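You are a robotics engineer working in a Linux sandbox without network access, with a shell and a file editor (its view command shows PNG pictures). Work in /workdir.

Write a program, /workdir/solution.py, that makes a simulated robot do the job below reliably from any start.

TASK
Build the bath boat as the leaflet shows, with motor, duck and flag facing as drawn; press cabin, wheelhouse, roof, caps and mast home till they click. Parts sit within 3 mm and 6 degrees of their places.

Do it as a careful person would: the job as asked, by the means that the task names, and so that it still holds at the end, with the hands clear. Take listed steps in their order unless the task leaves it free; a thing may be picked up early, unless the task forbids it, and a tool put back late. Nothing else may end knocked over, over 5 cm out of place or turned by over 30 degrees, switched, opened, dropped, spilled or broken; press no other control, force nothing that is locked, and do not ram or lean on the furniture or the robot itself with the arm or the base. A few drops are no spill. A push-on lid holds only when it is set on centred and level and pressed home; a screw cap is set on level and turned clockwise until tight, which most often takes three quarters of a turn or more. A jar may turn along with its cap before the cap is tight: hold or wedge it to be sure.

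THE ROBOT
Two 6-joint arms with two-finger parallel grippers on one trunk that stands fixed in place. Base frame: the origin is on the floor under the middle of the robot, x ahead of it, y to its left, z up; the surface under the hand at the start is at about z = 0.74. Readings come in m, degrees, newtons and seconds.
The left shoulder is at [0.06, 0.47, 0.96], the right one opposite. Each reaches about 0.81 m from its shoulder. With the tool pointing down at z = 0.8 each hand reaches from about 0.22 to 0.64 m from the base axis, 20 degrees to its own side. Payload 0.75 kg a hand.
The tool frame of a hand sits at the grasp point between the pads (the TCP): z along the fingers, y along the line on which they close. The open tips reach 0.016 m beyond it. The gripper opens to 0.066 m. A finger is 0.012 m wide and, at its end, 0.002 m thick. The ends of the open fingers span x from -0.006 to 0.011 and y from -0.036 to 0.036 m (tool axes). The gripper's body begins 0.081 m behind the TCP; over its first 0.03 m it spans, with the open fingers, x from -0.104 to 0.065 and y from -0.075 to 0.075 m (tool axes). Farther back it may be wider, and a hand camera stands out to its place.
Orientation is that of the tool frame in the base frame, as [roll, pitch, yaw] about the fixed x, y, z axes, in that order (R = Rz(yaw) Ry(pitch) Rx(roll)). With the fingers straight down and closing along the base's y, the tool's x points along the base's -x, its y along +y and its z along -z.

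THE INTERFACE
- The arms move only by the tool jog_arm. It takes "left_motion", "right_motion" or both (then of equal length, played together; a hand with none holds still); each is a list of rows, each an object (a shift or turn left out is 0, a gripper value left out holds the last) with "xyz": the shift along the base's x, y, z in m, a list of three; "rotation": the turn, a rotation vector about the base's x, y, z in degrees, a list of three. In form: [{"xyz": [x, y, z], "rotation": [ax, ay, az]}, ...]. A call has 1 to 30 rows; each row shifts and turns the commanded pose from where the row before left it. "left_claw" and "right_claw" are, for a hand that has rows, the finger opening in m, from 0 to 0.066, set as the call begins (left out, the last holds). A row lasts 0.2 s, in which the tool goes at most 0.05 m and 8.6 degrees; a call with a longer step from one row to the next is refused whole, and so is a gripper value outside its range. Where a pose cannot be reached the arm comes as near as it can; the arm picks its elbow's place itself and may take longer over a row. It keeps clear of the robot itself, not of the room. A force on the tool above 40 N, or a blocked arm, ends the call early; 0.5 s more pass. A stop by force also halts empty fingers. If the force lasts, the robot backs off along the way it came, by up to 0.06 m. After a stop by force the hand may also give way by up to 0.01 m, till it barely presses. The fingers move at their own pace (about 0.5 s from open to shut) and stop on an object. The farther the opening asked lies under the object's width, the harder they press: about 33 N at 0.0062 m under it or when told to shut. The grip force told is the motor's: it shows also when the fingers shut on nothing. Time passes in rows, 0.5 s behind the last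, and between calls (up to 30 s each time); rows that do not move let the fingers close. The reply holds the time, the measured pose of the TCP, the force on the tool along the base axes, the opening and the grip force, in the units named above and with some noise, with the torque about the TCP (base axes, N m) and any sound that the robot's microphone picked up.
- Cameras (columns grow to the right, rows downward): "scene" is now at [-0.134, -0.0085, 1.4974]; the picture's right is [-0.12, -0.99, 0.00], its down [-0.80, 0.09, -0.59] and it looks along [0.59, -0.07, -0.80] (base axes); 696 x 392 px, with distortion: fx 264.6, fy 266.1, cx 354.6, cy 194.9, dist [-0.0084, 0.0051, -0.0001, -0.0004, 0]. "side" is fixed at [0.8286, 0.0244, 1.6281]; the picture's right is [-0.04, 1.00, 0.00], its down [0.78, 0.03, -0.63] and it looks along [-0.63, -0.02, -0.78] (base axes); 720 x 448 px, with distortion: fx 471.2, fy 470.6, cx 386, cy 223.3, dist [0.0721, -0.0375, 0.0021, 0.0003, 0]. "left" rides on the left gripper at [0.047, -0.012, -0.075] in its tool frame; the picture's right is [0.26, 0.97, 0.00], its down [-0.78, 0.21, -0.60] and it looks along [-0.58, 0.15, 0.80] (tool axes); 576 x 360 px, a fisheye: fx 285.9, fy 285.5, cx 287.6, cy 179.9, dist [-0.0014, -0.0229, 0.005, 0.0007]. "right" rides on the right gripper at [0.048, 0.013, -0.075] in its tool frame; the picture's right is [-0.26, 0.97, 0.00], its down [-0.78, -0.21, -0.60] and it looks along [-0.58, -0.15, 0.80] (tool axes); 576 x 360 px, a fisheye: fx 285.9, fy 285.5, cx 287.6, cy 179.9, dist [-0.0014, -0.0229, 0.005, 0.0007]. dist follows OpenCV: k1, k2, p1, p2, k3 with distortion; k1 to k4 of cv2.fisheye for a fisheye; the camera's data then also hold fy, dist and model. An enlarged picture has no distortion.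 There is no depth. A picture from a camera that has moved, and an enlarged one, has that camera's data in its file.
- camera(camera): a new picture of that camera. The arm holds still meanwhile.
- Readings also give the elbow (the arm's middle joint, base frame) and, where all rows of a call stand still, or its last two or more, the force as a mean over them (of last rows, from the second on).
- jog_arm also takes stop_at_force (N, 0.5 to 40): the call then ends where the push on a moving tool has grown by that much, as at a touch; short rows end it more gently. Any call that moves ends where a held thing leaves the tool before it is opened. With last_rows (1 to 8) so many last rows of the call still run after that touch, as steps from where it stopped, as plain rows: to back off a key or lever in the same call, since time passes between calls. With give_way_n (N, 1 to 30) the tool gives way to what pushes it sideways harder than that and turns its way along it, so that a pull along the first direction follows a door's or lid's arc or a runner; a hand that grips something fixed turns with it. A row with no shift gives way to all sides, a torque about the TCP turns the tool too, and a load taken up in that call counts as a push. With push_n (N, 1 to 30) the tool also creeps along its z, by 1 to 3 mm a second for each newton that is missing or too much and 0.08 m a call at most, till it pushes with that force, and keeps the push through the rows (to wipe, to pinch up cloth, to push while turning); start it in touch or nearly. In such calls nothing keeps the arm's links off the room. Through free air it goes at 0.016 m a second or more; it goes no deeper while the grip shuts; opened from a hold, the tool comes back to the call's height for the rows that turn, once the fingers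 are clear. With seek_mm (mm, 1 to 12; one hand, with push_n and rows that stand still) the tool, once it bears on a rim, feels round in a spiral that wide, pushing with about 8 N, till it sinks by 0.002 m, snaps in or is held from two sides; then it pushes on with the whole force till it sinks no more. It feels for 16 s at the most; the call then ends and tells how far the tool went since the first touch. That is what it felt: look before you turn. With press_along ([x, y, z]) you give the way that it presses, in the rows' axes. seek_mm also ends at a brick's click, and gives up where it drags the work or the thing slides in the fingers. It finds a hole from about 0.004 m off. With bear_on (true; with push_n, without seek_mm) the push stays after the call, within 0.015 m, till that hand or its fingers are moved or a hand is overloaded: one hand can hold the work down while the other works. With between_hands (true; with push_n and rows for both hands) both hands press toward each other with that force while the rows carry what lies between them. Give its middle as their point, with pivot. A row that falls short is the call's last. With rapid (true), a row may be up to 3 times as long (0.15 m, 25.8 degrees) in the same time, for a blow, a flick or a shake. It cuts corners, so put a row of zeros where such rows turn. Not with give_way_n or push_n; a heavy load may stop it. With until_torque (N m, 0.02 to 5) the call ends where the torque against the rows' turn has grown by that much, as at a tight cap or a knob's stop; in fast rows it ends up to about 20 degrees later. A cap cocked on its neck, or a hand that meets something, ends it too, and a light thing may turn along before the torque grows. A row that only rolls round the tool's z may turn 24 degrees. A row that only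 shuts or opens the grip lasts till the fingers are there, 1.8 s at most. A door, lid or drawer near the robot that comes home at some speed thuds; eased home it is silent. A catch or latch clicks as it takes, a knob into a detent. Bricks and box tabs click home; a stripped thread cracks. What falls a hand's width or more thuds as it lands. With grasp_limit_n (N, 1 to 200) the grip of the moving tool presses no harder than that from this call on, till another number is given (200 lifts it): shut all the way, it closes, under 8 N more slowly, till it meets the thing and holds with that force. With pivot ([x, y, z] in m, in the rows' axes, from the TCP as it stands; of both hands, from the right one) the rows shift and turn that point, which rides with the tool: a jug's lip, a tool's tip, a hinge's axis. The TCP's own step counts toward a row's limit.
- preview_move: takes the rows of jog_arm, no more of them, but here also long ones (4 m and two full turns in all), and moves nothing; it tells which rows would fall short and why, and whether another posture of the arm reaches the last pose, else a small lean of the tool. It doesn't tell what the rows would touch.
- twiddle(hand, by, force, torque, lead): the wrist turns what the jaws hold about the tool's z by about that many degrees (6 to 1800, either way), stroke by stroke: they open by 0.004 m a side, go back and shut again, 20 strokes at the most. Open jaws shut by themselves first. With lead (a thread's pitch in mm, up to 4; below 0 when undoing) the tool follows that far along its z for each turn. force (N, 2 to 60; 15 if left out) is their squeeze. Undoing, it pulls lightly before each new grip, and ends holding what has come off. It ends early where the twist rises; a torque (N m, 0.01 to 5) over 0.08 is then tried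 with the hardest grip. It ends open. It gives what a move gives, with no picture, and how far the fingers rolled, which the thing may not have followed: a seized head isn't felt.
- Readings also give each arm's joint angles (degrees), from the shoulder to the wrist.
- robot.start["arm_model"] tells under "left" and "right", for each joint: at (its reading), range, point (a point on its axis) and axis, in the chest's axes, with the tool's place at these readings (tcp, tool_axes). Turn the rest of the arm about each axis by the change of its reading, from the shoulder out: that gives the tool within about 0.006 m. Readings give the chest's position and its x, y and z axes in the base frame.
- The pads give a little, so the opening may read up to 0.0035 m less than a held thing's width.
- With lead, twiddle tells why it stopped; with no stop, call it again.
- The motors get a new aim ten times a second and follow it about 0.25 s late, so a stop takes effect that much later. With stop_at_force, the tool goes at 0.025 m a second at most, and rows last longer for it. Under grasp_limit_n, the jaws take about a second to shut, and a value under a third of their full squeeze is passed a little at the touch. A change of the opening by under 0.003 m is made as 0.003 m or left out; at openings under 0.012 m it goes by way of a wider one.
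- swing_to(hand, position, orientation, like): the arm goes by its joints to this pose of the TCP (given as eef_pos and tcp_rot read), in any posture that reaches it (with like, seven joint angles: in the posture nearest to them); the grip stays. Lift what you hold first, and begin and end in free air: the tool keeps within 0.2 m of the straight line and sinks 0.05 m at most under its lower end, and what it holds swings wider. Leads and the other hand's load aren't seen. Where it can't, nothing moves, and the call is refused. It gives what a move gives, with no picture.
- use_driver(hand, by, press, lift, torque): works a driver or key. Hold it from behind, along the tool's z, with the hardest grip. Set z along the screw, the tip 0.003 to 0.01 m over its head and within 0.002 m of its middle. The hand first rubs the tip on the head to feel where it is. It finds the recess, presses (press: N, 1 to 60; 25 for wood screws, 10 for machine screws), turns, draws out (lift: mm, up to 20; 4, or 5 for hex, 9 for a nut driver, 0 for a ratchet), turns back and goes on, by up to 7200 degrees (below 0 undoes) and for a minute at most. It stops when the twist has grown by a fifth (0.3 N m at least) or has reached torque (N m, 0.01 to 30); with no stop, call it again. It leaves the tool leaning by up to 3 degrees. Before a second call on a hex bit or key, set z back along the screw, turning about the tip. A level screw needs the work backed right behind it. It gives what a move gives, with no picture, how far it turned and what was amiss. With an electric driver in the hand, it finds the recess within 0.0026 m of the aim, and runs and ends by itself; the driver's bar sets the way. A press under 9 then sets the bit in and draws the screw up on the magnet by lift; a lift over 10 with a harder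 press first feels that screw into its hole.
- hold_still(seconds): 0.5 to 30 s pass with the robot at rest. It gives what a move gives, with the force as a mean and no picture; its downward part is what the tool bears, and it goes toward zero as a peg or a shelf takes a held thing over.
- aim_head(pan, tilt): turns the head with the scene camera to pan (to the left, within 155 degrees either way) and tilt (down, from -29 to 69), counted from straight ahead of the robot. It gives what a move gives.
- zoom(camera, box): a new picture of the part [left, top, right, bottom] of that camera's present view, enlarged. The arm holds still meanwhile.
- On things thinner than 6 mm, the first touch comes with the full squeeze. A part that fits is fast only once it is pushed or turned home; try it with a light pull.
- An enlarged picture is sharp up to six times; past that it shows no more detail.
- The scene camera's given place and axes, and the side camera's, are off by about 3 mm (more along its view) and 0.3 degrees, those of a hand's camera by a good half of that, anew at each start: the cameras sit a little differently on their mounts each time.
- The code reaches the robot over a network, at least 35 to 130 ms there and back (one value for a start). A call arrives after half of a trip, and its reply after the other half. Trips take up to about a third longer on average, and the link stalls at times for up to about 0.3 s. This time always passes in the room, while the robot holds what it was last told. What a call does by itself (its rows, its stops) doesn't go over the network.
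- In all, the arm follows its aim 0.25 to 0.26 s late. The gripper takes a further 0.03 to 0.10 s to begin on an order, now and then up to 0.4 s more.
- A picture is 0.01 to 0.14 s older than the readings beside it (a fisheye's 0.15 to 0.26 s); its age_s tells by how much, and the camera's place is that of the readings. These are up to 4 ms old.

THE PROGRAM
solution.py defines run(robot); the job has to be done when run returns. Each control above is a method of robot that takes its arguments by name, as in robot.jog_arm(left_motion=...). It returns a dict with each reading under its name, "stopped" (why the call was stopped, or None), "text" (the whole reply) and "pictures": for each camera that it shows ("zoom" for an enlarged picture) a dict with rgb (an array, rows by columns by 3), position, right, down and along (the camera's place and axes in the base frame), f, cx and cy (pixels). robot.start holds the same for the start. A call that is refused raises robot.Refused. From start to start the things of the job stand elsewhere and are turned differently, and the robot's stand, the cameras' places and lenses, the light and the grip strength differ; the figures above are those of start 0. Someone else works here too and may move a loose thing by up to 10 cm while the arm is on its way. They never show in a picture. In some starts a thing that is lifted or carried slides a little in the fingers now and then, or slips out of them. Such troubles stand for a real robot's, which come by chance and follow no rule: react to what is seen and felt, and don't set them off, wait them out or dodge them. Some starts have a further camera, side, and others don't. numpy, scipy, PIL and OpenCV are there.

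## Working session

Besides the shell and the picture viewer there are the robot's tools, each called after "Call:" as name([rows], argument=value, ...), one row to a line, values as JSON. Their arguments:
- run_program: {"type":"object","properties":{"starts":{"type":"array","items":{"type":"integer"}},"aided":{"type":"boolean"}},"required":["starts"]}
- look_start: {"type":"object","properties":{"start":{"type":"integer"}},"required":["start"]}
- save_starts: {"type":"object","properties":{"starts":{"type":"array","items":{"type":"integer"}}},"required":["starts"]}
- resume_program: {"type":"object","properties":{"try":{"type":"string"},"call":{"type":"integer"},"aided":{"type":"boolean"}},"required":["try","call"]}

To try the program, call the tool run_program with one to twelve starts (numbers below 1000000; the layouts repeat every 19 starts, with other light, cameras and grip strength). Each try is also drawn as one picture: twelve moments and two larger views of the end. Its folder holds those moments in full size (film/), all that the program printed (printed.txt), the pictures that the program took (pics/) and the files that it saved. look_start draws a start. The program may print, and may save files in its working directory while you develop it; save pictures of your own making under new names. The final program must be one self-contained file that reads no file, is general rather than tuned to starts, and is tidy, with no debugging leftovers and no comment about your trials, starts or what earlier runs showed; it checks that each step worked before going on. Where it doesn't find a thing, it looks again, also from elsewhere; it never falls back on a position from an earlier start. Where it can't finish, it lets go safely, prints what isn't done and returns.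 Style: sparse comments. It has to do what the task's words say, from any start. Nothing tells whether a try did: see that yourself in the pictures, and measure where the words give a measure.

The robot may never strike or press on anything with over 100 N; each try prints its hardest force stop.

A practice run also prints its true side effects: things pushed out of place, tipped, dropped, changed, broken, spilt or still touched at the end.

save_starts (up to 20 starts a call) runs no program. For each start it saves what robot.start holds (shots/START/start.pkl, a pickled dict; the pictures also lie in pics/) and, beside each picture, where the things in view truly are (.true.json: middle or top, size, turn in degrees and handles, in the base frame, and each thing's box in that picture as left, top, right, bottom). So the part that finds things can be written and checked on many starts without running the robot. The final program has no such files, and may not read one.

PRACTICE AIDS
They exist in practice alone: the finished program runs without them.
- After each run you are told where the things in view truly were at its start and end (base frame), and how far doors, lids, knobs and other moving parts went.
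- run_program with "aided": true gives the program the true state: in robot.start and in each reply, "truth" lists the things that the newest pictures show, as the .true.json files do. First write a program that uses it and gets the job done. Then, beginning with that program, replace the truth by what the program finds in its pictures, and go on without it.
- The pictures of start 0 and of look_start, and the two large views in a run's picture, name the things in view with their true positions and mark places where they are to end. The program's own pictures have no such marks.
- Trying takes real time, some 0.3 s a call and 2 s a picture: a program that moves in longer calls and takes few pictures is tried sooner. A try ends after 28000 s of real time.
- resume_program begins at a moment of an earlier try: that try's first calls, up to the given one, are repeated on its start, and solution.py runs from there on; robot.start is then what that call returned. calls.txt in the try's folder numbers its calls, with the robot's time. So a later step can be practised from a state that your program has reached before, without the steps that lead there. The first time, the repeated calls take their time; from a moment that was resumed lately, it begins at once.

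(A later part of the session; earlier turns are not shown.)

```bash
cd /workdir; cat src/n_arm.py src/o_eyes.py
```

```text
# ---------------------------------------------------------------- moving an arm

DOWN = np.diag([-1.0, 1, -1])
WIDE = 0.066
PLAY = np.array([0.11, 0.9, 0.45, 0.12, 0.22, 0.13]) * DEG
STIFFNESS = np.array([120, 240, 240, 80, 80, 30])
STILL = {"xyz": [0, 0, 0]}


class Trouble(Exception):
    pass


class Finger:
    def __init__(self, arm, side):
        self.arm, self.side, self.jacobian = arm, side, arm.tool.jacobian

    @property
    def body(self):
        return FINGERS[self.side], self.arm.tool.T @ pose(self.side * self.arm.width / 2 * EY)


class Arm:
    """Drives one arm by its joints, allowing for their sag and for the play that friction gives them."""

    def __init__(self, robot, belief, name):
        start = robot.start
        self.robot, self.name, self.side = robot, name, 1 if name == "left" else -1
        self.kin = Kinematics(start["arm_model"][name], start["chest position"])
        self.tool = Tool(belief, self.kin)
        self.fingers = [Finger(self, side) for side in (1, -1)]
        self.housing = housing_points(self.side)
        self.held, self.parked, self.clicked = None, False, False
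        self.read(start)
        self.take_stock()
        self.mount = inv(self.reading) @ camera_pose(start["pictures"][name])
        self.camera = Frame(belief, self.mount, doubts(2.5, 2.5, 0.25, 0.25), self.tool)

    def read(self, reply):
        told = {key.split("_", 1)[1]: value for key, value in reply.items() if key.startswith(self.name + "_")}
        self.reading = pose(told["eef_pos"], Rotation.from_euler("xyz", told["tcp_rot"], degrees=True).as_matrix())
        self.width, self.force = told["width"], np.array(told.get("mean force", told["contact_force"]))
        self.clicked |= any(sound in reply["text"] for sound in ("snap", "click"))
        self.stopped = reply.get("stopped") or ("out of reach" if "out of reach" in reply["text"] else None)
        self.match(self.reading, np.radians(np.delete(told["joint angles"], 2)) * self.kin.signs)

    def match(self, T, q):
        """Sharpens the rounded joint readings by the tool's read pose."""
        weights = 1 / np.repeat([0.05 * MM, 0.05 * DEG], 3)
        for _ in range(2):
            J = weights[:, None] * self.kin.jacobian(q)
            q = q + np.linalg.solve(J.T @ J + np.eye(6) / (0.5 * DEG) ** 2, J.T @ (weights * gap(self.kin.forward(q), T)))
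        self.tool.read(q)

    def take_stock(self):
        self.command, self.order = self.reading, self.tool.q
        self.sag = np.zeros(6)

    def photo(self):
        picture = self.robot.zoom(camera=self.name, box=[108, 0, 468, 360])["pictures"]["zoom"]
        self.match(camera_pose(picture) @ inv(self.mount), self.tool.q)
        return View(picture, self.camera.T)

    def send(self, orders, **options):
        rows = []
        for order in orders:
            T = self.kin.forward(order)
            step = gap(self.command, T)
            n = int(max(norm(step[:3]) / 0.048, norm(step[3:]) / (8.4 * DEG))) + 1
            rows += [{"xyz": (step[:3] / n).tolist(), "rotation": np.degrees(step[3:] / n).tolist()}] * n
            self.command, self.order = T, order
        rows += [STILL] * (2 if rows else 3)
        for first in range(0, len(rows), 30):
            try:
                self.read(self.robot.jog_arm(**{self.name + "_motion": rows[first:first + 30]}, **options))
            except self.robot.Refused as refusal:
                self.stopped = str(refusal)
            if self.stopped:
                self.take_stock()
                raise Trouble(self.stopped)

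    def grip(self, width):
        self.send([], **{self.name + "_claw": float(np.clip(width, 0, WIDE))})

    @property
    def taken(self):
        """How much of each joint's play is taken up, from -1 to 1."""
        return np.clip((self.order - self.tool.q - self.sag) / PLAY, -1, 1)

    def follow(self, path, pace=0.04, touching=False):
        """Moves through these joint readings, and learns from where it ends unless it may be touching something."""
        path = np.array([self.tool.q, *path])
        poses = [self.kin.forward(q) for q in path]
        steps = np.array([gap(a, b) for a, b in zip(poses, poses[1:])])
        lengths = np.maximum(np.linalg.norm(steps[:, :3], axis=1) / pace,
                             np.linalg.norm(steps[:, 3:], axis=1) / (8 * DEG)) + 1e-9
        rows = np.arange(int(lengths.sum() + 2.6))
        speeds = np.minimum(np.minimum(rows, rows[::-1]) + 0.5, 2.0)
        marks = np.cumsum(speeds) / speeds.sum() * lengths.sum()
        track = np.column_stack([np.interp(marks, np.r_[0, np.cumsum(lengths)], column) for column in path.T])
        taken, orders = self.taken, []
        for last, q in zip([path[0], *track], track):
            before, taken = taken, np.where(np.abs(q - last) > 1e-8, np.sign(q - last), taken)
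            if not orders and np.abs(taken - before).max() > 0.5:
                orders.append(last + self.sag + taken * PLAY)
            orders.append(q + self.sag + taken * PLAY)
        self.parked = False
        self.send(orders)
        if not touching:
            driven, over = np.ptp(path, axis=0) > 0, self.tool.q - path[-1]
            trust = np.where(driven, 0.85, 0.5 * (over * taken > 0.2 * DEG))
            self.sag = self.sag + trust * (self.order - self.tool.q - self.sag - np.sign(taken) * PLAY)

    def press(self, force):
        """Shifts the command so that the motors bear straight down with so many newtons."""
        T, axes, points = self.kin.chain(self.tool.q)
        torque = np.cross(axes, T[:3, 3] - points)[:, 2] * (self.force[2] - force)
        torque += 0.5 * np.cross(axes, points[4] - points)[:, :2] @ self.force[:2]
        self.send([self.order + share * torque / STIFFNESS for share in (0.4, 0.75, 1)])

    def shake(self, point, radius):
        """Circles a point of the tool with the waist and the wrist, while shoulder and elbow keep pushing."""
        light = np.array([0.7, 0, 0, 1, 1, 0])
        J = self.miss(self.tool.T, point, self.tool.q)[1][:3] * light
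        ways = light[:, None] * np.linalg.pinv(J, 0.15)[:, :2]
        turns = np.arange(17) * math.pi / 4
        swings = radius * (np.minimum(np.minimum(turns, turns[::-1]) / 2, 1) * [np.cos(turns), np.sin(turns)]).T @ ways.T
        centre = np.where(light > 0, self.tool.q + self.sag, self.order)
        self.send([*(centre + swings[1:] + np.sign(np.diff(swings, axis=0)) * PLAY), centre])

    def miss(self, goal, point, q):
        """How far a point of the tool is from where it should be, and how the joints change that."""
        T = self.tool.at(q)
        here = apply(T, point)
        J = lever(here - T[:3, 3]) @ block_diag(*[self.tool.parent.T[:3, :3]] * 2) @ self.kin.jacobian(q + self.tool.offsets)
        return np.r_[apply(goal, point) - here, gap(T, goal)[3:]], J

    def steer(self, goal, point=np.zeros(3), pace=0.008, touching=False, slack=(0.35, 0.7, 0.7)):
        """A short move toward a true pose; joints that would have to turn back for little gain stay still."""
        weights = 1 / np.array([slack[0] * MM] * 2 + [slack[1] * MM] + [slack[2] * DEG] * 3)
        q = want = self.tool.q
        for _ in range(5):
            error, J = self.miss(goal, point, want)
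            J = weights[:, None] * J
            want = want + np.linalg.solve(J.T @ J + np.eye(6) / (6 * DEG) ** 2, J.T @ (weights * error))
        options, taken = [], self.taken
        for used in map(np.array, itertools.product((True, False), repeat=6)):
            A, change = J[:, used], np.zeros(6)
            change[used] = (want - q)[used] + np.linalg.solve(
                A.T @ A + np.eye(used.sum()) / DEG ** 2, A.T @ J[:, ~used] @ (want - q)[~used])
            unsure = (0.015 * DEG + 0.15 * PLAY * np.abs(np.sign(change) - taken)) * used
            options.append((norm(J @ (q + change - want)) ** 2 + norm(J * unsure) ** 2, change))
        change = min(options, key=lambda option: option[0])[1]
        if change.any():
            self.follow([q + change], pace, touching)
        return change.any()

    def reach(self, goal, point=np.zeros(3), slack=(0.35, 1.5, 0.7), tries=4):
        for _ in range(tries):
            error = self.miss(goal, point, self.tool.q)[0]
            if (norm(error[:2]) < 1.3 * slack[0] * MM and abs(error[2]) < 1.3 * slack[1] * MM
                    and norm(error[3:]) < 1.5 * slack[2] * DEG) or not self.steer(goal, point, slack=slack):
                break

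    def outward(self, T):
        return unit((T[:3, 3] - self.kin.shoulder) * [1, 1, 0])

    def points(self, width=None):
        half = (self.width if width is None else width) / 2
        P = [P + out * half for P, out in (TIPS, SHANKS)] + [self.housing]
        return np.vstack(P + ([apply(self.held.local, surface(self.held.shape, 6))] if self.held else []))

    def column(self, T, height, pull, near):
        """Joint readings from a pose straight up to a height, drawn in by pull or as the reach demands."""
        path = []
        rise = max(0.0, height - T[2, 3])
        for up in np.linspace(0, rise, int(rise / 0.02) + 2):
            arm = T[:3, 3] + up * EZ - self.kin.hand * T[:3, 2] - self.kin.shoulder
            limit = max(0.985 * (self.kin.upper + self.kin.fore), norm(arm - up * EZ))
            inward = max(norm(arm[:2]) - math.sqrt(limit ** 2 - arm[2] ** 2), min(pull, max(0, up - 0.03)))
            goal = inv(self.tool.parent.T) @ shifted(T, up * EZ - inward * unit(arm * [1, 1, 0]))
            near = self.kin.nearest(goal, near + self.tool.offsets) - self.tool.offsets
            path.append(near)
        return path

    def route(self, goal, relief, margin, descent):
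        """Up, across and down to a pose, no higher than the things on the way demand."""
        start, points, routes = self.tool.T, self.points(), []
        lowest = min(max(start[2, 3], goal[2, 3] + descent), min(start[2, 3], goal[2, 3]) + 0.1)
        for height, pull in itertools.product(lowest + np.arange(0, 0.25, 0.02), (0, 0.06)):
            up = self.column(start, height, pull, self.tool.q)
            down = self.column(goal, height, pull, self.tool.joints_for(goal))[::-1]
            across = np.linspace(up[-1], down[0], int(np.abs(down[0] - up[-1]) @ [30, 30, 20, 10, 10, 5]) + 2)
            P = placed(np.array([self.tool.at(q) for q in across]), points)
            fair, tight = (c.min() for c in relief.clearance(P, 15 + margin, 7))
            routes.append((min(tight, 0.02) - 0.001 * len(routes) ** 0.5, [up, across, down]))
            if fair > (14 + margin) * MM:
                return routes[-1][1]
        return max(routes, key=lambda route: route[0])[1]

    def fly(self, goal, relief, margin, descent=0.0):
        for leg in self.route(goal, relief, margin, descent):
            if np.abs(leg[-1] - leg[0]).max() > 0.3 * DEG:
                self.follow(leg[1:])


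# ---------------------------------------------------------------- keeping track of the things

SEARCH_ORDER = (HULL, DECK, WHEEL, CABIN, ROOF, MOTOR, CAP, CAP, RING, DUCK, MAST, WHEELHOUSE, FUNNEL, FUNNEL, BALLAST)


def model_doubt(sight, size):
    """How far a fit may be off for the shapes being a little wrong: most along the line of sight."""
    along, shape = np.outer(unit(sight), unit(sight)), 0.12 * MM / size
    shift = (0.1 * MM + 0.001 * norm(sight)) ** 2 * np.eye(3) + (norm(sight) * (0.002 + shape)) ** 2 * along
    return block_diag(shift, (0.1 * DEG + shape) ** 2 * np.eye(3))


def in_line(view, body, others):
    """Those of the others that may hide part of a body."""
    eye = view.T[:3, 3]
    sight, size = middle(*body) - eye, body[0].radius
    hiding = []
    for shape, T in others:
        other = middle(shape, T) - eye
        cones = sum(math.asin(min(1, r / norm(v))) for r, v in ((size, sight), (shape.radius, other)))
        if shape in FINGERS.values() or (angle(sight, other) < cones and norm(other) - shape.radius < norm(sight) + size):
            hiding.append((shape, T))
    return hiding


def visible_share(view, bodies, hiding):
    uv, z = view.project(apply(bodies[0][1], surface(bodies[0][0], 6)))
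    inside = float((view.holds(uv) & (z > 0.02)).mean())
    if inside < 0.1:
        return 0.0
    alone, amid = (len(Drawing(view, bodies + others, len(bodies), 40).inside(9999)[0]) for others in ([], hiding))
    return inside * amid / max(alone, 1)


def convincing(fit):
    return fit.length >= 30 and fit.edges > 0.3 and fit.score > 0.36


class Bench:
    """The two arms and the things on the table, as far as the cameras have shown them."""

    def __init__(self, robot):
        self.robot, self.belief = robot, Belief()
        self.arms = [Arm(robot, self.belief, name) for name in ("left", "right")]
        self.things = [Thing(self.belief, kind) for kind in SEARCH_ORDER]
        self.hull, self.furniture, self.boards = self.things[0], [(STAND, np.eye(4))], []
        self.caution, self.given_up = 20, []

    @property
    def fixtures(self):
        return self.furniture + [board.body for board in self.boards]

    def bodies(self, *without):
        held = [arm.held for arm in self.arms]
        return self.fixtures + [t.body for t in self.things if t.placed and t not in without and t not in held]

    def relief(self, *without):
        return Relief(self.bodies(*without))

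    def group(self, thing):
        return [thing] + [t for t in self.things if t.parent is thing and t.built]

    def inside(self, P):
        return self.between_boards.find_simplex(P[..., :2]) >= 0

    def park(self, arm):
        if not arm.parked:
            goal = pose([0.25, 0.46 * arm.side, 1.08], DOWN)
            arm.fly(goal, self.relief() if self.boards else Relief([(STAND, np.eye(4)), (UNSEEN, np.eye(4))]), self.caution)
            arm.parked = True

    def fly(self, arm, goal, descent=0.0):
        self.park(self.arms[arm is self.arms[0]])
        arm.fly(goal, self.relief(), self.caution, descent)

    def overview(self):
        """A sharp picture of the table from the head, with the arms out of the way."""
        for arm in self.arms:
            self.park(arm)
        self.robot.aim_head(pan=0, tilt=52)
        whole = View(self.robot.camera(camera="scene")["pictures"]["scene"])
        uv = whole.project(np.array(list(itertools.product((0.18, 0.72), (-0.62, 0.62), (0.74, 0.8)))))[0]
        tile = whole.size // 6
        low, high = np.maximum(uv.min(0), 0), np.minimum(uv.max(0), whole.size) - tile
        xs, ys = (np.linspace(a, b, math.ceil((b - a) / (n - 3)) + 1).astype(int) for a, b, n in zip(low, high, tile))
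        boxes = [[int(v) for v in (x, y, x + tile[0], y + tile[1])] for y in ys for x in xs]
        return View(stitched([self.robot.zoom(camera="scene", box=box)["pictures"]["zoom"] for box in boxes]))

    def survey(self):
        view = self.overview()
        self.search(view, self.hull, region(0.17, 0.56, -0.62, 0.62))
        for kind, side in zip(BOARDS, (1, -1)):
            fit = find(view, kind, self.bodies(), region(0.17, 0.5, *sorted((0.1 * side, 0.55 * side))), 3)
            if fit is None or fit.edges < 0.2:
                raise Trouble("the parts boards are not in sight")
            self.boards.append(Thing(self.belief, kind))
            self.boards[-1].reset(pose([*fit.T[:2, 3], TABLE], rz(heading(fit.T))), doubts(4, 0.1, 0.02, 1))
        self.centre = np.mean([board.T[:3, 3] for board in self.boards], 0)
        self.between_boards = Delaunay(np.vstack([apply(board.T, board.shape.convex)[:, :2] for board in self.boards]))
        for kind, offset in ((LEAFLET, (0.3, 0, 0)), (TRAY, (0.29, 0.4, 0)), (TRAY, (0.29, -0.4, 0))):
            T = fit_near(view, kind, self.centre + offset, self.bodies()).T
            self.furniture.append((kind.shape, pose([*T[:2, 3], TABLE], rz(heading(T)))))
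        for thing in self.things:
            if not thing.known:
                self.search(view, thing, self.near_boards(0.0))

    def near_boards(self, more):
        x, y, _ = self.centre
        return region(max(0.17, x - 0.14 - more), x + 0.21 + more, y - 0.53 - more, y + 0.53 + more)

    def search(self, view, thing, allowed, least=0.4):
        others = [t.body for t in self.things if t.known and not t.parent and t is not thing]
        others += [finger.body for arm in self.arms for finger in arm.fingers]
        fit = find(view, thing.kind, self.fixtures + others, allowed, wrong=thing.wrong)
        if fit and fit.score > least and fit.edges > 0.25:
            self.put_at(thing, fit.T)
        elif fit and fit.score > (thing.hunch[0] if thing.hunch else 0.25):
            thing.hunch = fit.score, fit.T

    def put_at(self, thing, T):
        thing.reset(T, doubts(5, 4, 6, 6) if thing is not self.hull else doubts(5, 4, 1, 3))
        thing.known = thing.placed = True
        thing.rested = thing.sure = False
        thing.hunch = None
        self.rest(thing)

    def rest(self, thing):
        """Takes in that a loose thing touches the ground, and lies flat on it where it can."""
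        if thing.rested or thing.parent:
            return
        T, H, P = thing.T, thing.relative_to(None), self.belief.P
        points = apply(T, thing.shape.convex)
        unsure = max(math.sqrt(b.relative_to(thing)[k] @ P @ b.relative_to(thing)[k]) for k in (0, 1)
                     for b in [min(self.boards, key=lambda b: norm(b.middle - thing.middle))]) if self.boards else 0
        heights = np.array([ground(points, self.fixtures, sign * (0.001 + unsure)) for sign in (-1, 1)])
        flat = levelled(thing.kind, -T[2, :3])
        upright = abs(flat[2]) > 0.5
        axes = np.array([unit(np.cross(T[:3, 2], EZ))] if thing.kind.rolls and not upright else [EX, EY])
        turn = axes @ rotvec(align(T[:3, :3] @ flat, -EZ))
        wobble = math.sqrt(np.diag(axes @ H[3:] @ P @ H[3:].T @ axes.T).max())
        even = np.ptp(heights) == 0 or thing is self.hull
        lies_flat = norm(turn) < 15 * DEG if even else norm(turn) < 2.5 * DEG and wobble < 1.2 * DEG
        if lies_flat and (upright or thing.kind not in (DUCK, MAST)):
            height = TABLE if thing is self.hull else heights.max()
            rise = height + ((thing.shape.convex - thing.shape.middle) @ flat).max() - thing.middle[2]
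            rows, residual = np.vstack([H[2], axes @ H[3:]]), np.r_[rise, turn]
            spread = np.array([0.25 * MM] + [0.1 * DEG + 0.1 * MM / thing.shape.radius] * len(axes))
        elif even or (wobble < 2 * DEG and norm(turn) > 4 * DEG):
            k = points[:, 2].argmin()
            if np.ptp(heights[:, k]) > 0 and points[k, 2] > TABLE + 0.004:
                return
            rows = (lever(points[k] - thing.middle) @ H)[2:3]
            residual, spread = np.array([heights[0, k] - points[k, 2]]), np.array([0.5 * MM + wobble * thing.shape.radius / 2])
        else:
            return
        if np.all(residual ** 2 < 12 * (np.diag(rows @ P @ rows.T) + 4 * spread ** 2)):
            self.belief.observe(rows, residual, spread)
            thing.rested = len(rows) > 1 or wobble < DEG

    def track(self, view, camera, group, hiding):
        """Fits a rigid group to a hand's picture and, if that convinces, takes it into the belief."""
        for again in (False, True):
            view.T, bodies, others = camera.T, [t.body for t in group], [t.body for t in hiding]
            others = in_line(view, bodies[0], others)
            centre = middle(*bodies[0])
            H = lever(centre) @ (group[0].jacobian() - camera.jacobian())
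            doubt = H @ self.belief.P @ H.T + model_doubt(centre - view.T[:3, 3], bodies[0][0].radius)
            outline = Drawing(view, bodies + others, len(bodies), 60).outline(60)
            if len(outline.P) < 12:
                return None
            J = sensitivity(view, *outline.locate(view), centre)
            reach, guess = 2.5 * math.sqrt(np.percentile(((J @ doubt) * J).sum(1), 80)), None
            if again:
                reach = 6
            elif reach > 16:
                small = view.reduced(min(reach / 16, 8))
                guess = best_shift(small, bodies, others, 18)[1][0][1]
                reach = min(reach, 4 * view.f / small.f + 6)
            fit = Fit(view, bodies, doubt, others, max(reach, 6), guess)
            if not convincing(fit) or fit.change @ fit.prior @ fit.change > 60:
                fit.taken = False
                return fit
            final = again or (guess is None and norm(fit.change[:3]) < 2 * MM and norm(fit.change[3:]) < 2 * DEG)
            self.belief.absorb(H, doubt, fit, final)
            fit.taken = True
            if final:
                return fit

    def hiding(self, arm, group):
        return arm.fingers + [t for t in self.things if t.known and t not in group and t is not self.arms[arm is self.arms[0]].held]

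    def look(self, arm, *focus):
        """Takes a picture with a hand's camera and follows up the things in it. Returns those that were recognised."""
        self.view = view = arm.photo()
        eye, seen, missed = view.T[:3, 3], [], []
        if not arm.held and arm.width > 0.06 and self.caution:
            self.track(view, arm.camera, arm.fingers, [])
        near = [t for t in self.things if t.known and (t in focus or not t.parent or t is arm.held)
                and norm(t.middle - eye) < 0.3 + t.shape.radius]
        for thing in sorted(near, key=lambda t: (t in focus and t is not self.hull, -t.shape.radius / norm(t.middle - eye))):
            view.T, group = arm.camera.T, self.group(thing)
            hiding = self.hiding(arm, group)
            share = visible_share(view, [t.body for t in group], in_line(view, thing.body, [t.body for t in hiding]))
            if share < (0.12 if thing in focus or thing is self.hull else 0.5):
                continue
            fit = self.track(view, arm.camera, group, hiding)
            if fit and fit.taken:
                seen.append(thing)
                if share > 0.7 and not thing.built and (thing in focus or not thing.sure):
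                    self.check_twins(view, arm, thing, fit)
                self.rest(thing)
            elif share > (0.3 if thing in focus or thing is self.hull else 0.75) and not thing.parent:
                missed.append(thing)
        for board in self.boards if seen and self.caution else ():
            if norm(board.middle - eye) < 0.35:
                self.track(view, arm.camera, [board], self.hiding(arm, []))
        for thing in seen:
            self.rest(thing)
        for thing in missed:
            if self.find_again(view, arm, thing):
                seen.append(thing)
        return seen

    def check_twins(self, view, arm, thing, fit):
        view.T = arm.camera.T
        fit = Fit(view, [thing.body], doubts(1.5, 1.5, 4, 12), fit.others, 6)
        best = best_twin(view, thing.kind, fit, doubts(1.5, 1.5, 4, 12), fit.others, 0.06 if thing.sure else 0.02)
        if best is not fit:
            thing.local, thing.rested = thing.local @ inv(thing.T) @ best.T, False
            thing.loosen(doubts(1.5, 1.5, 4, 8))
            self.track(view, arm.camera, [thing], self.hiding(arm, [thing]))
        thing.sure = thing.sure or norm(thing.middle - view.T[:3, 3]) < 0.2

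    def find_again(self, view, arm, thing):
        """Looks round the place where a thing was expected; if it is not there, it counts as lost."""
        group = self.group(thing)
        hiding = self.hiding(arm, group)
        thing.loosen(doubts(4, 3, 5, 8) if thing is not self.hull else doubts(8, 0.3, 0.3, 4))
        fit = self.track(view, arm.camera, group, hiding)
        if not (fit and fit.taken) and thing is not self.hull:
            view.T = arm.camera.T
            fit = fit_near(view, thing.kind, thing.middle, self.fixtures + [t.body for t in hiding])
            if fit.edges > 0.4 and fit.score > 0.5 and apart(thing.shape, fit.T, [t.body for t in hiding]):
                self.put_at(thing, fit.T)
                fit = self.track(view, arm.camera, group, hiding)
            else:
                fit = None
        thing.known, thing.rested = bool(fit and fit.taken), False
        if not thing.known and not thing.sure:
            thing.wrong.append(thing.middle)
        return thing.known

    def vantage(self, arm, target, away, turn=None):
        """A pose from which a hand's camera sees a spot from so far away, and what it costs."""
        yaws = np.arange(0, 360, 15) * DEG
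        sight = apply(arm.mount, away * unit([0, -0.12, 1]))
        T = np.array([pose(target - rz(yaw) @ DOWN @ sight, rz(yaw) @ DOWN) for yaw in yaws])
        cost = posture_cost(arm.tool, T) + (0 if turn is None else 1 - np.cos(yaws - turn))
        cost[self.relief().clearance(placed(T, arm.points(WIDE)), 15 + self.caution)[0] < (15 + self.caution) * MM] = np.inf
        return T[cost.argmin()], cost.min()

    def tour(self, more=0.0):
        """Each hand looks over its side of the table, which also tells how it truly sits."""
        spots = ((0.0, 0.0, 1.0), (0.1, 0.2, 2.6), (0.1, 0.42, 0.8), (-0.04, 0.4, -1.2), (-0.04, 0.2, 0.0))
        for arm in self.arms:
            for x, y, turn in spots:
                target = self.centre + [x, y * arm.side, 0] if y or not self.hull.known else self.hull.middle
                T, cost = self.vantage(arm, target, 0.27, -turn * arm.side)
                if np.isfinite(cost) and not arm.held:
                    self.fly(arm, T)
                    arm.grip(WIDE)
                    self.look(arm)
                    for thing in self.things:
                        if not thing.known:
                            self.view.T = arm.camera.T
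                            self.search(self.view, thing, self.near_boards(more), 0.55)
                    if more and all(t.known for t in self.things):
                        return

    def locate(self, *wanted):
        """Looks for lost things from the head and, if one of the wanted is still missing, with the hands."""
        lost = [t for t in self.things if not t.known]
        if any(t in wanted or t not in self.given_up for t in lost):
            view = self.overview()
            for thing in lost:
                self.search(view, thing, self.near_boards(0.1))
        if not all(t.known for t in wanted):
            self.tour(0.1)
        for thing in lost:
            if not thing.known and thing.hunch:
                self.put_at(thing, thing.hunch[1])
        self.given_up = [t for t in lost if not t.known]
        for thing in wanted:
            if not thing.known:
                thing.wrong = []
                raise Trouble(f"the {thing.name} is not in sight")
```

```bash
cd /workdir; cat src/c_parts.py src/m_plan.py
```

```text
# ---------------------------------------------------------------- the kit

def hull_shape():
    half = [(-80, -42), (55.4, -42), (85.5, -35), (110.5, -19)]
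    outline = np.array(half + [(125.4, 0)] + [(x, -y) for x, y in half[::-1]])
    pockets = [rect(-47.1, -13.1, -13, 13), circle(12, 18.2)]
    s = Shape().loft([level(outline, 0), level(outline, 30)], BLUE)
    s.cover(outline, 30, BLUE, pockets).cover(outline, 0, BLUE, up=False)
    for pocket in pockets:
        s.loft([level(pocket, 30), level(pocket, 14)], BLUE).cover(pocket, 14, BLUE)
    for x, y in itertools.product((-56.9, 40.9), (-21.7, 21.7)):
        s.prism([(square(2.95, x, y), 30), (square(2.95, x, y), 34.2), (square(1.5, x, y), 37.3)], BLUE)
    s.lathe([(7.7, 30), (7.7, 45.9), (4.4, 45.9), (4.4, 30), (0, 30)], BLUE, pose([90.6, 0, 0]))
    for y in ((-32.1, -26.2), (26.2, 32.1)):
        s.box(-125.7, -80, *y, 12.8, 31.1, BLUE)
        for foot, tip in (((-125.7, -116.2), (-125.7, -119)), ((-108.9, -99.5), (-106.1, -99.5))):
            s.prism([(rect(*foot, *y), 31.1), (rect(*foot, *y), 40.1), (rect(*tip, *y), 45.3)], BLUE)
    rail = outline + 0.55 * unit(outline - np.c_[np.minimum(outline[:, 0], 70), np.zeros(9)])
    rail[[0, -1], 0] += 1.5
    for a, b in zip(rail, rail[1:]):
        s.lathe([(1.2, 0), (1.2, norm(b - a))], WHITE, pose([*a, 22.3], align(EZ, np.r_[b - a, 0])), n=12)
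    return s


def motor_shape():
    body = rect(-16, 16, -12, 12)
    gear = circle(1, n=24) * np.where(np.arange(24) % 2, 7.1, 5.8)[:, None] - [7, 0]
    s = Shape().prism([(rect(-14.5, 14.5, -10.5, 10.5), 0), (body, 3), (body, 30)], GREEN)
    return s.loft([level(gear, 30), level(gear, 32.3), level(0 * gear - [7, 0], 32.3)], WHITE)


def ballast_shape():
    return Shape().lathe([(0, 0), (9.5, 0), (11, 1.5), (11, 28.6), (9.5, 30.1), (0, 30.1)], STEEL)


def wheel_shape():
    s = Shape().lathe([(5.5, -19), (5.5, 19)], RED, n=16)
    for T in (None, pose(R=rx(math.pi))):
        s.lathe([(0, 19.1), (27, 19.1), (27, 22), (0, 22)], RED, T, n=40)
        s.lathe([(3, 22), (3, 34.5), (2.4, 35), (0, 35)], STEEL, T, n=16)
    for k in range(8):
        s.box(4, 26, -1, 1, -19.1, 19.1, RED, pose(R=rz(k * 45 * DEG)))
    return s


def cabin_shape():
    outer, inner = rect(-55, 55, -28, 28), rect(-52.3, 52.3, -25.3, 25.3)
    s = Shape().loft([level(inner, 23), level(inner, 0), level(outer, 0), level(outer, 26)], WHITE)
    s.cover(outer, 26, WHITE).cover(inner, 23, WHITE, up=False)
    for x in (-40, -10):
        s.lathe([(3.9, 26), (3.9, 78), (2.8, 79.2), (0, 79.2)], WHITE, pose([x, 0, 0]), n=20)
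    for x, side in itertools.product(range(-40, 41, 20), (1, -1)):
        s.lathe([(5, 0), (0, 0)], NAVY, pose([x, side * 28.2, 13], rx(-side * 90 * DEG)), n=16)
    return s


def deck_shape():
    corners = np.repeat([[52, 23], [-52, 23], [-52, -23], [52, -23]], 5, 0)
    a = (np.arange(20) // 5 + np.arange(20) % 5 / 4) * 90 * DEG
    outline = corners + 6 * np.c_[np.cos(a), np.sin(a)]
    holes = [circle(4.5, x, n=20) for x in (-40, -10)]
    s = Shape().loft([level(outline, 0), level(outline, 8)], BROWN, smooth=True)
    s.cover(outline, 8, BROWN, holes).cover(outline, 0, BROWN, holes, up=False)
    for hole in holes:
        s.loft([level(hole, 8), level(hole, 0)], BROWN)
    s.prism([(square(14, 30.7), 8), (square(14, 30.7), 11.7), (square(12.3, 30.7), 13.5)], BROWN)
    return s.lathe([(3, 13.5), (3, 20.8), (1.7, 22), (0, 22)], BROWN, pose([30.7, 0, 0]), n=16)


def duck_shape():
    s = Shape().lathe([(0, 9), (3.4, 9), (3.4, 1), (4.4, 0), (8.3, 0), (8.3, 1)], YELLOW, n=24)
    s.lathe([(8.3, 1), (8.3, 8.5), (7.9, 12), (5.5, 14.6), (4, 15)], YELLOW, smooth=True, n=24)
    s.lathe([(4, 14.5), (6.6, 16.5), (7.1, 19), (6.6, 21.6), (4.2, 24.4)], YELLOW, smooth=True, n=24)
    s.lathe([(0, 24.4), (5.3, 24.4), (5.3, 27), (0, 27)], WHITE, n=24)
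    for y in (-3.6, 3.6):
        s.lathe([(0, -1), (0.8, -0.5), (0.8, 0.5), (0, 1)], BLACK, pose([5.7, y, 21.2]), smooth=True, n=8)
    return s.box(5, 11.5, -2.8, 2.8, 17.2, 19.3, ORANGE)


def wheelhouse_shape():
    s = Shape()
    for low, high in ((0, 16), (36.2, 42)):
        s.loft([level(square(a), z) for a, z in ((14.4, low), (17, low), (17, high), (14.4, high), (14.4, low))], WHITE)
    for k in range(4):
        s.box(13.1, 17, 13.1, 17, 16, 36.2, WHITE, pose(R=rz(k * 90 * DEG)))
    return s


def roof_shape():
    s = Shape().prism([(square(20), 6.4), (square(20), 13.8), (square(18.8), 15)], RED)
    return s.prism([(square(12.5), 0), (square(14), 2), (square(14), 6.4)], RED)


def funnel_shape():
    profile = [(5.5, 0), (11, 0), (11, 12.8), (11, 23.2), (11, 36), (5.5, 36), (4.6, 35), (4.6, 1), (5.5, 0)]
    return Shape().lathe(profile, lambda k, _: RED if k == 2 else BLACK)


def cap_shape():
    profile = [(0, 9.5), (4.2, 9.5), (4.2, 1), (5.2, 0), (12, 0), (12, 11.9), (11, 13), (8, 13), (0, 13)]
    return Shape().lathe(profile, lambda k, _: BLACK if k == 7 else ORANGE)


def ring_shape():
    profile = [(13 + 4.85 * math.cos(a), 5 + 4.85 * math.sin(a)) for a in np.arange(17) * 22.5 * DEG]
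    return Shape().lathe(profile, lambda _, i: WHITE if i % 9 < 3 else ORANGE, smooth=True, n=36)


def mast_shape():
    flag = np.array([[-3.6, 70.4], [-3.6, 90], [-28.1, 80]])
    s = Shape().lathe([(0, 0), (2.6, 0), (3.9, 1.2), (3.9, 38), (8.5, 38), (8.5, 52), (3.9, 52),
                       (3.9, 91.4), (3.3, 92), (0, 92)], WHITE, n=20)
    return s.prism([(flag, -0.3), (flag, 0.3)], GREEN, pose(R=rx(90 * DEG)))


def board_shape(rails):
    s = Shape().box(-135, 135, -125, 125, 0, 8, GREY)
    if rails:
        return s.box(50, 100, 88, 92, 8, 14, GREY).box(50, 100, 48, 52, 8, 14, GREY)
    return s.lathe([(8.5, 8), (8.5, 24), (4.5, 24), (4.5, 8)], GREY, pose([93, -86, 0]), n=16)


def tray_shape():
    s = Shape().box(-130, 130, -84, 84, 0, 8, WHITE)
    for y in (-63, -21, 21, 63):
        s.box(-103, -72, y - 7, y + 7, 8, 20, ANY)
    return s


def leaflet_shape():
    return Shape().prism([(rect(0, 3, -210, 210), z) for z in range(0, 298, 27)], WHITE, pose([0, 0, 1.5], ry(30 * DEG)))


# A finger's sections: z, then from and to along the tool's x, and outward from its pad.
FINGER = np.array([(-81, -12, 30, 6, 27), (-61, -22, 31, 6, 28), (-56, -24, 32.5, 6, 28), (-51, -23, 28.5, 6, 28),
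                   (-46, -22, 23.5, 6, 28), (-41, -21.2, 20.2, 5.5, 27), (-25, -15.6, 17.0, 3.96, 19.86),
                   (16, -1.2, 8.85, 0, 1.55)])


def finger_shape(side):
    s = Shape().prism([(rect(a, b, *sorted((side * c, side * d))), z) for z, a, b, c, d in FINGER], HAND).done()
    s.edges = s.edges[s.points[s.edges[:, :2], 2].min(1) > -0.026]
    s.creased = np.zeros(len(s.edges), bool)
    return s


def slab(profile, y0, y1):
    """A block of the hand, from its outline in the tool's x and z."""
    outline = np.array(profile, float)
    outline = outline[ConvexHull(outline).vertices]
    return Shape().prism([(outline, -y1), (outline, -y0)], HAND, pose(R=rx(90 * DEG))).done()


FINGERS = {side: finger_shape(side) for side in (1, -1)}
HOUSING = [slab([(-27, -81), (40, -81), (46, -108), (-32, -108)], -77, 77),
           slab([(-36, -108), (24, -108), (30, -210), (-30, -210)], -30, 30),
           slab([(-102, -97), (-112, -121), (-72, -143), (-33, -136), (-33, -120)], -24, 24)]
LENS = {side: slab([(57, -68), (67, -84), (48, -100), (38, -84)], -13 * side - 14, -13 * side + 14) for side in (1, -1)}
TABLE_TOP = Shape().box(0, 1200, -1000, 1000, 700, 739, WOOD).done()
UNSEEN = Shape().box(178, 800, -800, 800, 700, 860, ANY).done()
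STAND = Shape().box(-240, 178, -605, 605, 600, 835, HAND).done()


def tipped(lean, side=0):
    """The direction, in a part's own axes, that points down when it lies so."""
    return rz(side * DEG) @ np.array([math.sin(lean * DEG), 0, -math.cos(lean * DEG)])


def about(point, R):
    return pose(np.multiply(point, MM), R) @ pose(np.multiply(point, -MM))


class Grip:
    """Where the fingertips pinch a part, along which line, and how wide it is there."""

    def __init__(self, point, axis, width, builds=True, cost=0.0):
        self.point, self.axis, self.width = np.multiply(point, MM), np.array(axis, float), width * MM
        self.builds, self.cost = builds, cost


def all_round(z, width, **more):
    return [Grip([0, 0, z], rz(a * DEG) @ EY, width, **more) for a in range(0, 180, 15)]


def both_ways(z, along_x, along_y, **more):
    return [Grip([0, 0, z], EX, along_x, **more), Grip([0, 0, z], EY, along_y, **more)]


class Kind:
    """rests: how it can lie, best way first. folds: turns about z in which it looks the same, and in which it fits.

    twins: turns after which it looks nearly the same."""

    def __init__(self, name, shape, paint, grips=(), rests=((0, 0),), folds=(1, 1), flips=False, twins=()):
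        self.name, self.shape, self.paint, self.grips = name, shape.done(), paint, grips
        self.rests = [tipped(*rest) for rest in rests]
        self.folds, self.twins, self.rolls = folds[0], twins, len(grips) >= 12
        self.fits = [pose(R=rz(2 * math.pi * k / folds[1])) for k in range(folds[1])]
        if flips:
            self.fits += [S @ about(self.shape.middle / MM, rx(math.pi)) for S in self.fits]


def spins(*degrees):
    return [pose(R=rz(a * DEG)) for a in degrees]


SIDES = [(90, a) for a in range(0, 360, 90)]
HULL = Kind("hull", hull_shape(), BLUE,
            [Grip([-2.4, 0, 24], EX, 21.4)] + [Grip([18.2, y, 24], EY, 32, cost=0.5) for y in (-26, 26)])
MOTOR = Kind("motor", motor_shape(), GREEN, both_ways(21.5, 32, 24) + both_ways(16, 32, 24, builds=False),
             [(0, 0), *SIDES, (180, 0)],
             twins=[about([0, 0, 15], ry(a * 90 * DEG) @ rz(b * math.pi)) for a in range(4) for b in (0, 1)][1:])
BALLAST = Kind("ballast", ballast_shape(), STEEL,
               all_round(21.5, 22) + all_round(8.5, 22) + all_round(15, 22, builds=False),
               [(0, 0), (90, 0)], (24, 24), True)
WHEEL = Kind("paddle wheel", wheel_shape(), RED,
             [Grip(rz(a * DEG) @ [19.5, 0, 0], EZ, 44) for a in range(0, 360, 15)]
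             + all_round(29, 6, builds=False) + all_round(-29, 6, builds=False),
             [(90, 0), (90, 22), (26, 0), (26, 22)], (8, 24), True, spins(15, 30))
CABIN = Kind("cabin", cabin_shape(), WHITE,
             [Grip([0, 0, 14], EY, 56)] + [Grip([-25, 0, z], EX, 37.8, builds=False) for z in (40, 52)],
             [(0, 0), (90, 90), (90, 270)], twins=spins(180))
DECK = Kind("deck", deck_shape(), BROWN, [Grip([x, 0, 5], EY, 58, cost=abs(x) / 20) for x in (0, -20, 20)]
            + [Grip([30.7, 0, 19.3], rz(a * DEG) @ EX, 6, builds=False) for a in (0, -25, 25)],
            twins=spins(180))
DUCK = Kind("duck", duck_shape(), YELLOW, all_round(6, 16.6) + all_round(9, 16.6, builds=False),
            [(0, 0)] + [(97, a) for a in range(60, 301, 60)], twins=spins(*range(30, 360, 30)))
WHEELHOUSE = Kind("wheelhouse", wheelhouse_shape(), WHITE, both_ways(10, 34, 34), [(0, 0), (90, 0), (180, 0)], (4, 4),
                  twins=[about([0, 0, 21], rx(math.pi))])
ROOF = Kind("roof", roof_shape(), RED, both_ways(10.5, 40, 40), [(0, 0), (90, 0), (180, 0)], (4, 4))
FUNNEL = Kind("funnel", funnel_shape(), BLACK, all_round(22, 22) + all_round(14, 22), [(0, 0), (90, 0)], (24, 24), True)
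CAP = Kind("cap", cap_shape(), ORANGE, all_round(6, 24) + all_round(9, 24, cost=0.3),
           [(0, 0), (90, 0), (180, 0)], (24, 24))
RING = Kind("life ring", ring_shape(), ORANGE, all_round(5, 35.7) + all_round(6.3, 35.7, cost=1.0), [(0, 0)], (4, 24), True, spins(30, 60))
MAST = Kind("mast", mast_shape(), WHITE,
            all_round(45, 17) + [grip for z in (27, 61) for grip in all_round(z, 7.8, builds=False, cost=1.0)],
            [(90, a) for a in (80, 110, 250, 280)], twins=spins(*range(40, 360, 40)))
BOARDS = [Kind("board", board_shape(rails), GREY) for rails in (True, False)]
TRAY = Kind("cable tray", tray_shape(), WHITE)
LEAFLET = Kind("leaflet", leaflet_shape(), WHITE)


class Seat:
    """Where a part belongs on its mate, and whether it clicks.

    entry: from how far above that it engages. clear: from how far above it has room to the sides."""

    def __init__(self, kind, mate, place, entry, clicks=False, R=None, clear=0):
        self.kind, self.mate, self.local = kind, mate, pose(np.multiply(place, MM), R)
        self.entry, self.clear, self.clicks = entry * MM, max(entry, clear) * MM, clicks


STEPS = [Seat(MOTOR, HULL, (-30.1, 0, 14), 16), Seat(BALLAST, HULL, (18.2, 0, 14), 16),
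         Seat(WHEEL, HULL, (-112.5, 0, 34.1), 14, R=rx(90 * DEG)), Seat(CABIN, HULL, (-8, 0, 30), 7.5, True, clear=16),
         Seat(DECK, CABIN, (0, 0, 26), 53), Seat(DUCK, DECK, (30.7, 0, 13.5), 8.5),
         Seat(WHEELHOUSE, DECK, (30.7, 0, 8), 6, True, clear=24), Seat(ROOF, WHEELHOUSE, (0, 0, 35.6), 6.4, True),
         Seat(FUNNEL, CABIN, (-40, 0, 34), 45), Seat(FUNNEL, CABIN, (-10, 0, 34), 45),
         Seat(CAP, CABIN, (-40, 0, 70), 9.2, True), Seat(CAP, CABIN, (-10, 0, 70), 9.2, True),
         Seat(RING, HULL, (90.6, 0, 30), 16), Seat(MAST, HULL, (90.6, 0, 30), 16, True)]


# ---------------------------------------------------------------- planning

PINCH = 3.8 * MM
EXTRA_MOVE = 2.5


@functools.lru_cache(None)
def surface(shape, spacing):
    """Points all over a shape, about so many mm apart."""
    points = []
    for a, b, c, d in shape.points[shape.quads]:
        u, v = (np.linspace(0, 1, int(max(norm(p), norm(q)) / (spacing * MM)) + 2)[:, None]
                for p, q in ((b - a, c - d), (d - a, c - b)))
        points.append(((a + u * (b - a)) + v[:, None] * ((d + u * (c - d)) - (a + u * (b - a)))).reshape(-1, 3))
    points = np.vstack(points)
    return points[np.unique(np.round(points / (0.8 * spacing * MM)), axis=0, return_index=True)[1]]


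def finger_points(spacing, z0, z1):
    P = surface(FINGERS[1], spacing)
    P = P[(P[:, 2] > z0 * MM) & (P[:, 2] < z1 * MM)]
    return np.vstack([P, P * [1, -1, 1]]), np.repeat([EY, -EY], len(P), 0)


def placed(T, P, shifts=0):
    """Points of the tool's frame for many tool poses."""
    return (P + shifts) @ T[:, :3, :3].transpose(0, 2, 1) + T[:, None, :3, 3]


TIPS, SHANKS = finger_points(3, -6, 17), finger_points(7, -82, -6)


def housing_points(side):
    return np.vstack([surface(shape, 16) for shape in (*HOUSING, LENS[side])])


class Relief:
    """The height of everything that stands on the table, on a millimetre grid."""
    CORNER = np.array([0.0, -0.8])

    def __init__(self, bodies):
        self.bodies, self.maps = bodies, {0: np.full((1600, 850), TABLE, np.float32)}
        quads = np.vstack([apply(T, s.points)[s.quads[s.normals @ T[2, :3] > -0.05]] for s, T in bodies])
        corners = np.round((quads[..., :2] - self.CORNER) / MM * 16).astype(np.int32)
        tops = quads[..., 2].max(1)
        for i in np.argsort(tops):
            cv2.fillConvexPoly(self.maps[0], corners[i], tops[i], shift=4)

    def grown(self, mm):
        if mm not in self.maps:
            side = 2 * int(0.7 * mm) + 1
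            disc = cv2.getStructuringElement(cv2.MORPH_CROSS, (2 * mm + 2 - side,) * 2)
            self.maps[mm] = cv2.dilate(cv2.dilate(self.maps[0], np.ones((side, side))), disc)
        return self.maps[mm]

    def cells(self, P):
        x, y = ((P[..., k] - self.CORNER[k]) / MM + 0.5 for k in (0, 1))
        return y.astype(int).clip(0, 1599) * 850 + x.astype(int).clip(0, 849)

    def clearance(self, P, *margins):
        """How high each set of points stays over the relief when that is grown sideways by each margin."""
        cells = self.cells(P)
        return [(P[..., 2] - self.grown(mm).take(cells)).min(-1) for mm in margins]

    def flat_round(self):
        """For each cell, how far level ground reaches on all sides."""
        height = self.maps[0]
        flat = (self.grown(1) - height < 0.002) & (height < BOARD_TOP + 0.002)
        return cv2.distanceTransform(flat.astype(np.uint8), cv2.DIST_L2, 3) * MM


class Grasps:
    """All the ways to pinch a kind of part in which the hand stays clear of it: tool poses in the part's frame."""

    def __init__(self, kind):
        rows = []
        for grip, flip, a, depth in itertools.product(kind.grips, (1, -1), range(0, 360, 10), (12.5, 9.5)):
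            y = flip * grip.axis
            z = rot(grip.axis * a * DEG) @ (-EZ if abs(y[2]) < 0.5 else -unit(grip.point))
            R = np.c_[np.cross(y, z), y, z]
            rows.append((pose(grip.point - R @ [PINCH, 0, depth * MM], R), grip.width, grip.builds,
                         grip.cost + 0.25 * (depth > 11), depth * MM))
        T, width, builds, cost, depth = (np.array(column) for column in zip(*rows))
        play = np.minimum(0.005, (0.066 - width) / 2)
        ok = np.array([self.clear(kind, *row) for row in zip(T, width, play)])
        self.T, self.width, self.builds, self.cost, self.depth, self.play = (
            column[ok] for column in (T, width, builds, cost, depth, play))

    def with_one_more(self, like, T):
        more = copy.copy(self)
        for name, column in vars(self).items():
            setattr(more, name, np.concatenate([column, [T if name == "T" else column[like]]]))
        return more

    @staticmethod
    def clear(kind, T, width, play):
        x, y, z = apply(inv(T), surface(kind.shape, 2.5)).T / MM
        near = (z < 17) & (np.abs(y) > width / MM / 2 + 0.4)
        x0, x1, inner, outer = (np.interp(z[near], FINGER[:, 0], FINGER[:, k]) for k in range(1, 5))
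        out = np.abs(y[near]) - width / MM / 2
        touches = (x[near] > x0 - 1) & (x[near] < x1 + 1) & (out > inner + 0.4 + 1.6 * (kind is HULL))
        return z.min() > -60 and not np.any(touches & (out < outer + play / MM + 1))


grasps_of = functools.lru_cache(None)(Grasps)


def beyond(value, start, scale):
    return np.maximum((value - start) / scale, 0) ** 2


def posture_cost(tool, T):
    q, kin = tool.joints_for(T), tool.kin
    bend = q[:, 2] - kin.crook + min(0, tool.offsets[2])
    pitch = q[:, 4] + min(0, tool.offsets[4])
    ok = np.all((q > kin.low + 7 * DEG) & (q < kin.high - 7 * DEG), 1) & (np.abs(q[:, 0]) < 120 * DEG)
    ok &= (bend > 22 * DEG) & (pitch > 15 * DEG) & (np.abs(q[:, 3]) < 150 * DEG)
    cost = (0.8 * beyond(bend, 45 * DEG, -23 * DEG) + 0.6 * beyond(pitch, 35 * DEG, -15 * DEG)
            + 0.3 * beyond(np.abs(q[:, 3]), 0, 90 * DEG) + 0.2 * beyond(np.abs(q[:, 5]), 90 * DEG, 90 * DEG))
    return np.where(ok, cost, np.inf)


def room_cost(relief, side, T, width, play):
    """Infinite where the hand would touch something, else the more the tighter it is."""
    wide = (width / 2 + play)[:, None, None]
    tips = np.concatenate([placed(T, TIPS[0], TIPS[1] * w) for w in (wide, width[:, None, None] / 2)], 1)
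    tips = relief.clearance(tips, 2, 4, 9)
    shanks = relief.clearance(placed(T, SHANKS[0], SHANKS[1] * wide), 4, 7, 13)
    housing = relief.clearance(placed(T, housing_points(side)), 10, 15, 24)
    tight = [(a < least) | (b < 2 * least) | (c < over) for a, b, c, least, over in
             zip(tips, shanks, housing, (0.0008, 0.001, 0.002), (0.005, 0.009, 0.016))]
    return np.where(tight[0], np.inf, 1.5 * tight[1] + 0.3 * tight[2])


def grasp_costs(arm, grasps, poses, relief, lift=0.03, seated=False, wanted=True):
    """What it costs an arm to hold a part at each of these poses with each grasp."""
    poses = np.array(poses)
    lean = np.arccos(-(poses[:, 2, :3] @ grasps.T[:, :3, 2].T).clip(-1, 1))
    slope = np.arcsin(np.abs(poses[:, 2, :3] @ grasps.T[:, :3, 1].T).clip(0, 1))
    i, j = np.nonzero((lean < 62 * DEG) & (slope < 28 * DEG) & wanted & (grasps.builds | (not seated)))
    T = poses[i] @ grasps.T[j]
    cost = np.maximum(posture_cost(arm.tool, T), posture_cost(arm.tool, pose(lift * EZ) @ T))
    cost += (5 if seated else 1) * beyond(lean[i, j], 0, 45 * DEG) + beyond(slope[i, j], 0, 20 * DEG) + grasps.cost[j]
    open_ones = np.flatnonzero(np.isfinite(cost))
    for k in np.array_split(open_ones, len(open_ones) // 300 + 1):
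        cost[k] += room_cost(relief, arm.side, T[k], grasps.width[j[k]], grasps.play[j[k]])
    table = np.full(lean.shape, np.inf)
    table[i, j] = cost
    return table


class Move:
    def __init__(self, arm, grasps, index, goal, final, cost):
        self.arm, self.index, self.goal, self.final, self.cost = arm, index, goal, final, cost
        self.grasp, self.width = grasps.T[index], grasps.width[index]
        self.opening = self.width + 2 * grasps.play[index]
        self.pinch = np.array([PINCH, 0, grasps.depth[index]])


def plan(arms, kind, start, goals, relief, stops=(), entry=0.0, seated=False, goal_costs=0.0, hold=None, shunned=()):
    """The first move on the cheapest way from the start to one of the goals, maybe by way of stops, or None.

    hold: the move whose grasp is already made. shunned: moves that went wrong."""
    grasps = grasps_of(kind)
    if hold:
        grasps = grasps.with_one_more(hold.index, inv(hold.arm.held.local))
    n = len(grasps.T)

    def costs(poses, wanted=True, **more):
        wanted = np.broadcast_to(wanted, n * len(arms)).reshape(-1, n)
        return np.hstack([grasp_costs(arm, grasps, poses, relief, wanted=w, **more) for arm, w in zip(arms, wanted)])

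    if hold:
        first = np.where(np.arange(n * len(arms)) == n * arms.index(hold.arm) + n - 1, 0, np.inf)
    else:
        first = costs([start])[0]
    if np.isinf(first).all():
        return None
    alike = np.zeros((len(arms), n))
    for move in shunned:
        alike[arms.index(move.arm)] += 1.5 * ((grasps.T[:, :3, :3] * move.grasp[:3, :3]).sum((1, 2)) > 2.6)
    last = costs(goals, True if len(stops) else np.isfinite(first), lift=entry + 0.02, seated=seated)
    tables, places = [last + np.reshape(goal_costs, (-1, 1)) + alike.ravel()], [goals]
    if len(stops):
        between = costs(stops)
        for _ in range(2):
            tables.append(between + (between + tables[-1].min(0)).min(1)[:, None] + EXTRA_MOVE)
            places.append(stops)
    totals = [table + first + (0 if hold else alike.ravel()) for table in tables]
    k = int(np.argmin([total.min() for total in totals]))
    i, j = np.unravel_index(totals[k].argmin(), totals[k].shape)
    if np.isinf(totals[k][i, j]):
        return None
    move = Move(arms[j // n], grasps, j % n, places[k][i], k == 0, totals[k][i, j])
    move.index = hold.index if hold else move.index
    return move


def levelled(kind, down):
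    """The nearest direction that points down when a part lies flat."""
    ways = [EZ, -EZ] + ([unit(down * [1, 1, 0])] if kind.rolls else [EX, -EX, EY, -EY])
    return max(ways, key=lambda way: way @ down)


def resting(shape, down, yaw, spot):
    R = rz(yaw) @ align(down, -EZ)
    return pose([*(spot - R @ shape.middle)[:2], spot[2] - (shape.convex @ R[2]).min()], R)


def free_spots(arms, relief, inside, radius, count=4):
    """Level, open places on the table for setting a part down, some for each arm."""
    P = np.dstack(np.meshgrid(np.arange(0.24, 0.6, 0.01), np.arange(-0.6, 0.6, 0.01), [0.0])).reshape(-1, 3)
    P = P[inside(P)]
    cells = relief.cells(P)
    P[:, 2] = relief.maps[0].take(cells)
    low = relief.maps[0] < BOARD_TOP + 0.003
    room = cv2.distanceTransform(low.astype(np.uint8), cv2.DIST_L2, 3).take(cells) * MM
    level_enough = relief.flat_round().take(cells) > radius + 0.008
    spots = []
    for arm in arms:
        reach = np.linalg.norm((P - arm.kin.shoulder)[:, :2], axis=1)
        cost = beyond(room - radius, 0.07, -0.035) + beyond(reach, 0.42, 0.08) + beyond(reach, 0.34, -0.08)
        cost[~level_enough | (reach > 0.62)] = np.inf
        for _ in range(count):
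            if np.isfinite(cost).any():
                spots.append(P[cost.argmin()])
                cost[np.linalg.norm(P - spots[-1], axis=1) < 0.06] = np.inf
    return spots


def on_hull(seat):
    mate = next((s for s in STEPS if s.kind is seat.mate), None)
    return on_hull(mate) @ seat.local if mate else seat.local


def berths(arms, hull, parts, relief, inside):
    """Poses of the hull on the bare table, with what it costs to build there, best first."""
    grid = itertools.product(np.arange(0.27, 0.46, 0.015), np.arange(-0.12, 0.121, 0.015), range(0, 360, 15))
    poses = np.array([hull] + [pose([x, y, TABLE], rz(a * DEG)) for x, y, a in grid])
    outline = surface(HULL.shape, 8)
    outline = placed(poses, outline[outline[:, 2] < 0.014] * [1, 1, 0] + 0.004 * EZ)
    near, fair, wide = (c > 0 for c in relief.clearance(outline, 8, 20, 35))
    cost = np.where(near & inside(outline).all(1), 1.5 * ~fair + 0.7 * ~wide, np.inf)
    cost[0] = min(cost[0], 2.2)
    for seat in STEPS:
        part = next(T for kind, T in parts if kind is seat.kind)
        shoulder = min((arm.kin.shoulder for arm in arms), key=lambda p: norm(p - part[:3, 3]))
        wrist = (poses @ on_hull(seat))[:, :3, 3] + (seat.entry + 0.03 + arms[0].kin.hand) * EZ
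        cost += beyond(np.linalg.norm(wrist - shoulder, axis=1), 0.545, 0.04) + beyond(wrist[:, 0], 0.29, -0.05)
    cost[1:] += EXTRA_MOVE
    best = np.argsort(cost)[:60]
    best = best[np.isfinite(cost[best])]
    return poses[best], cost[best], best == 0
```

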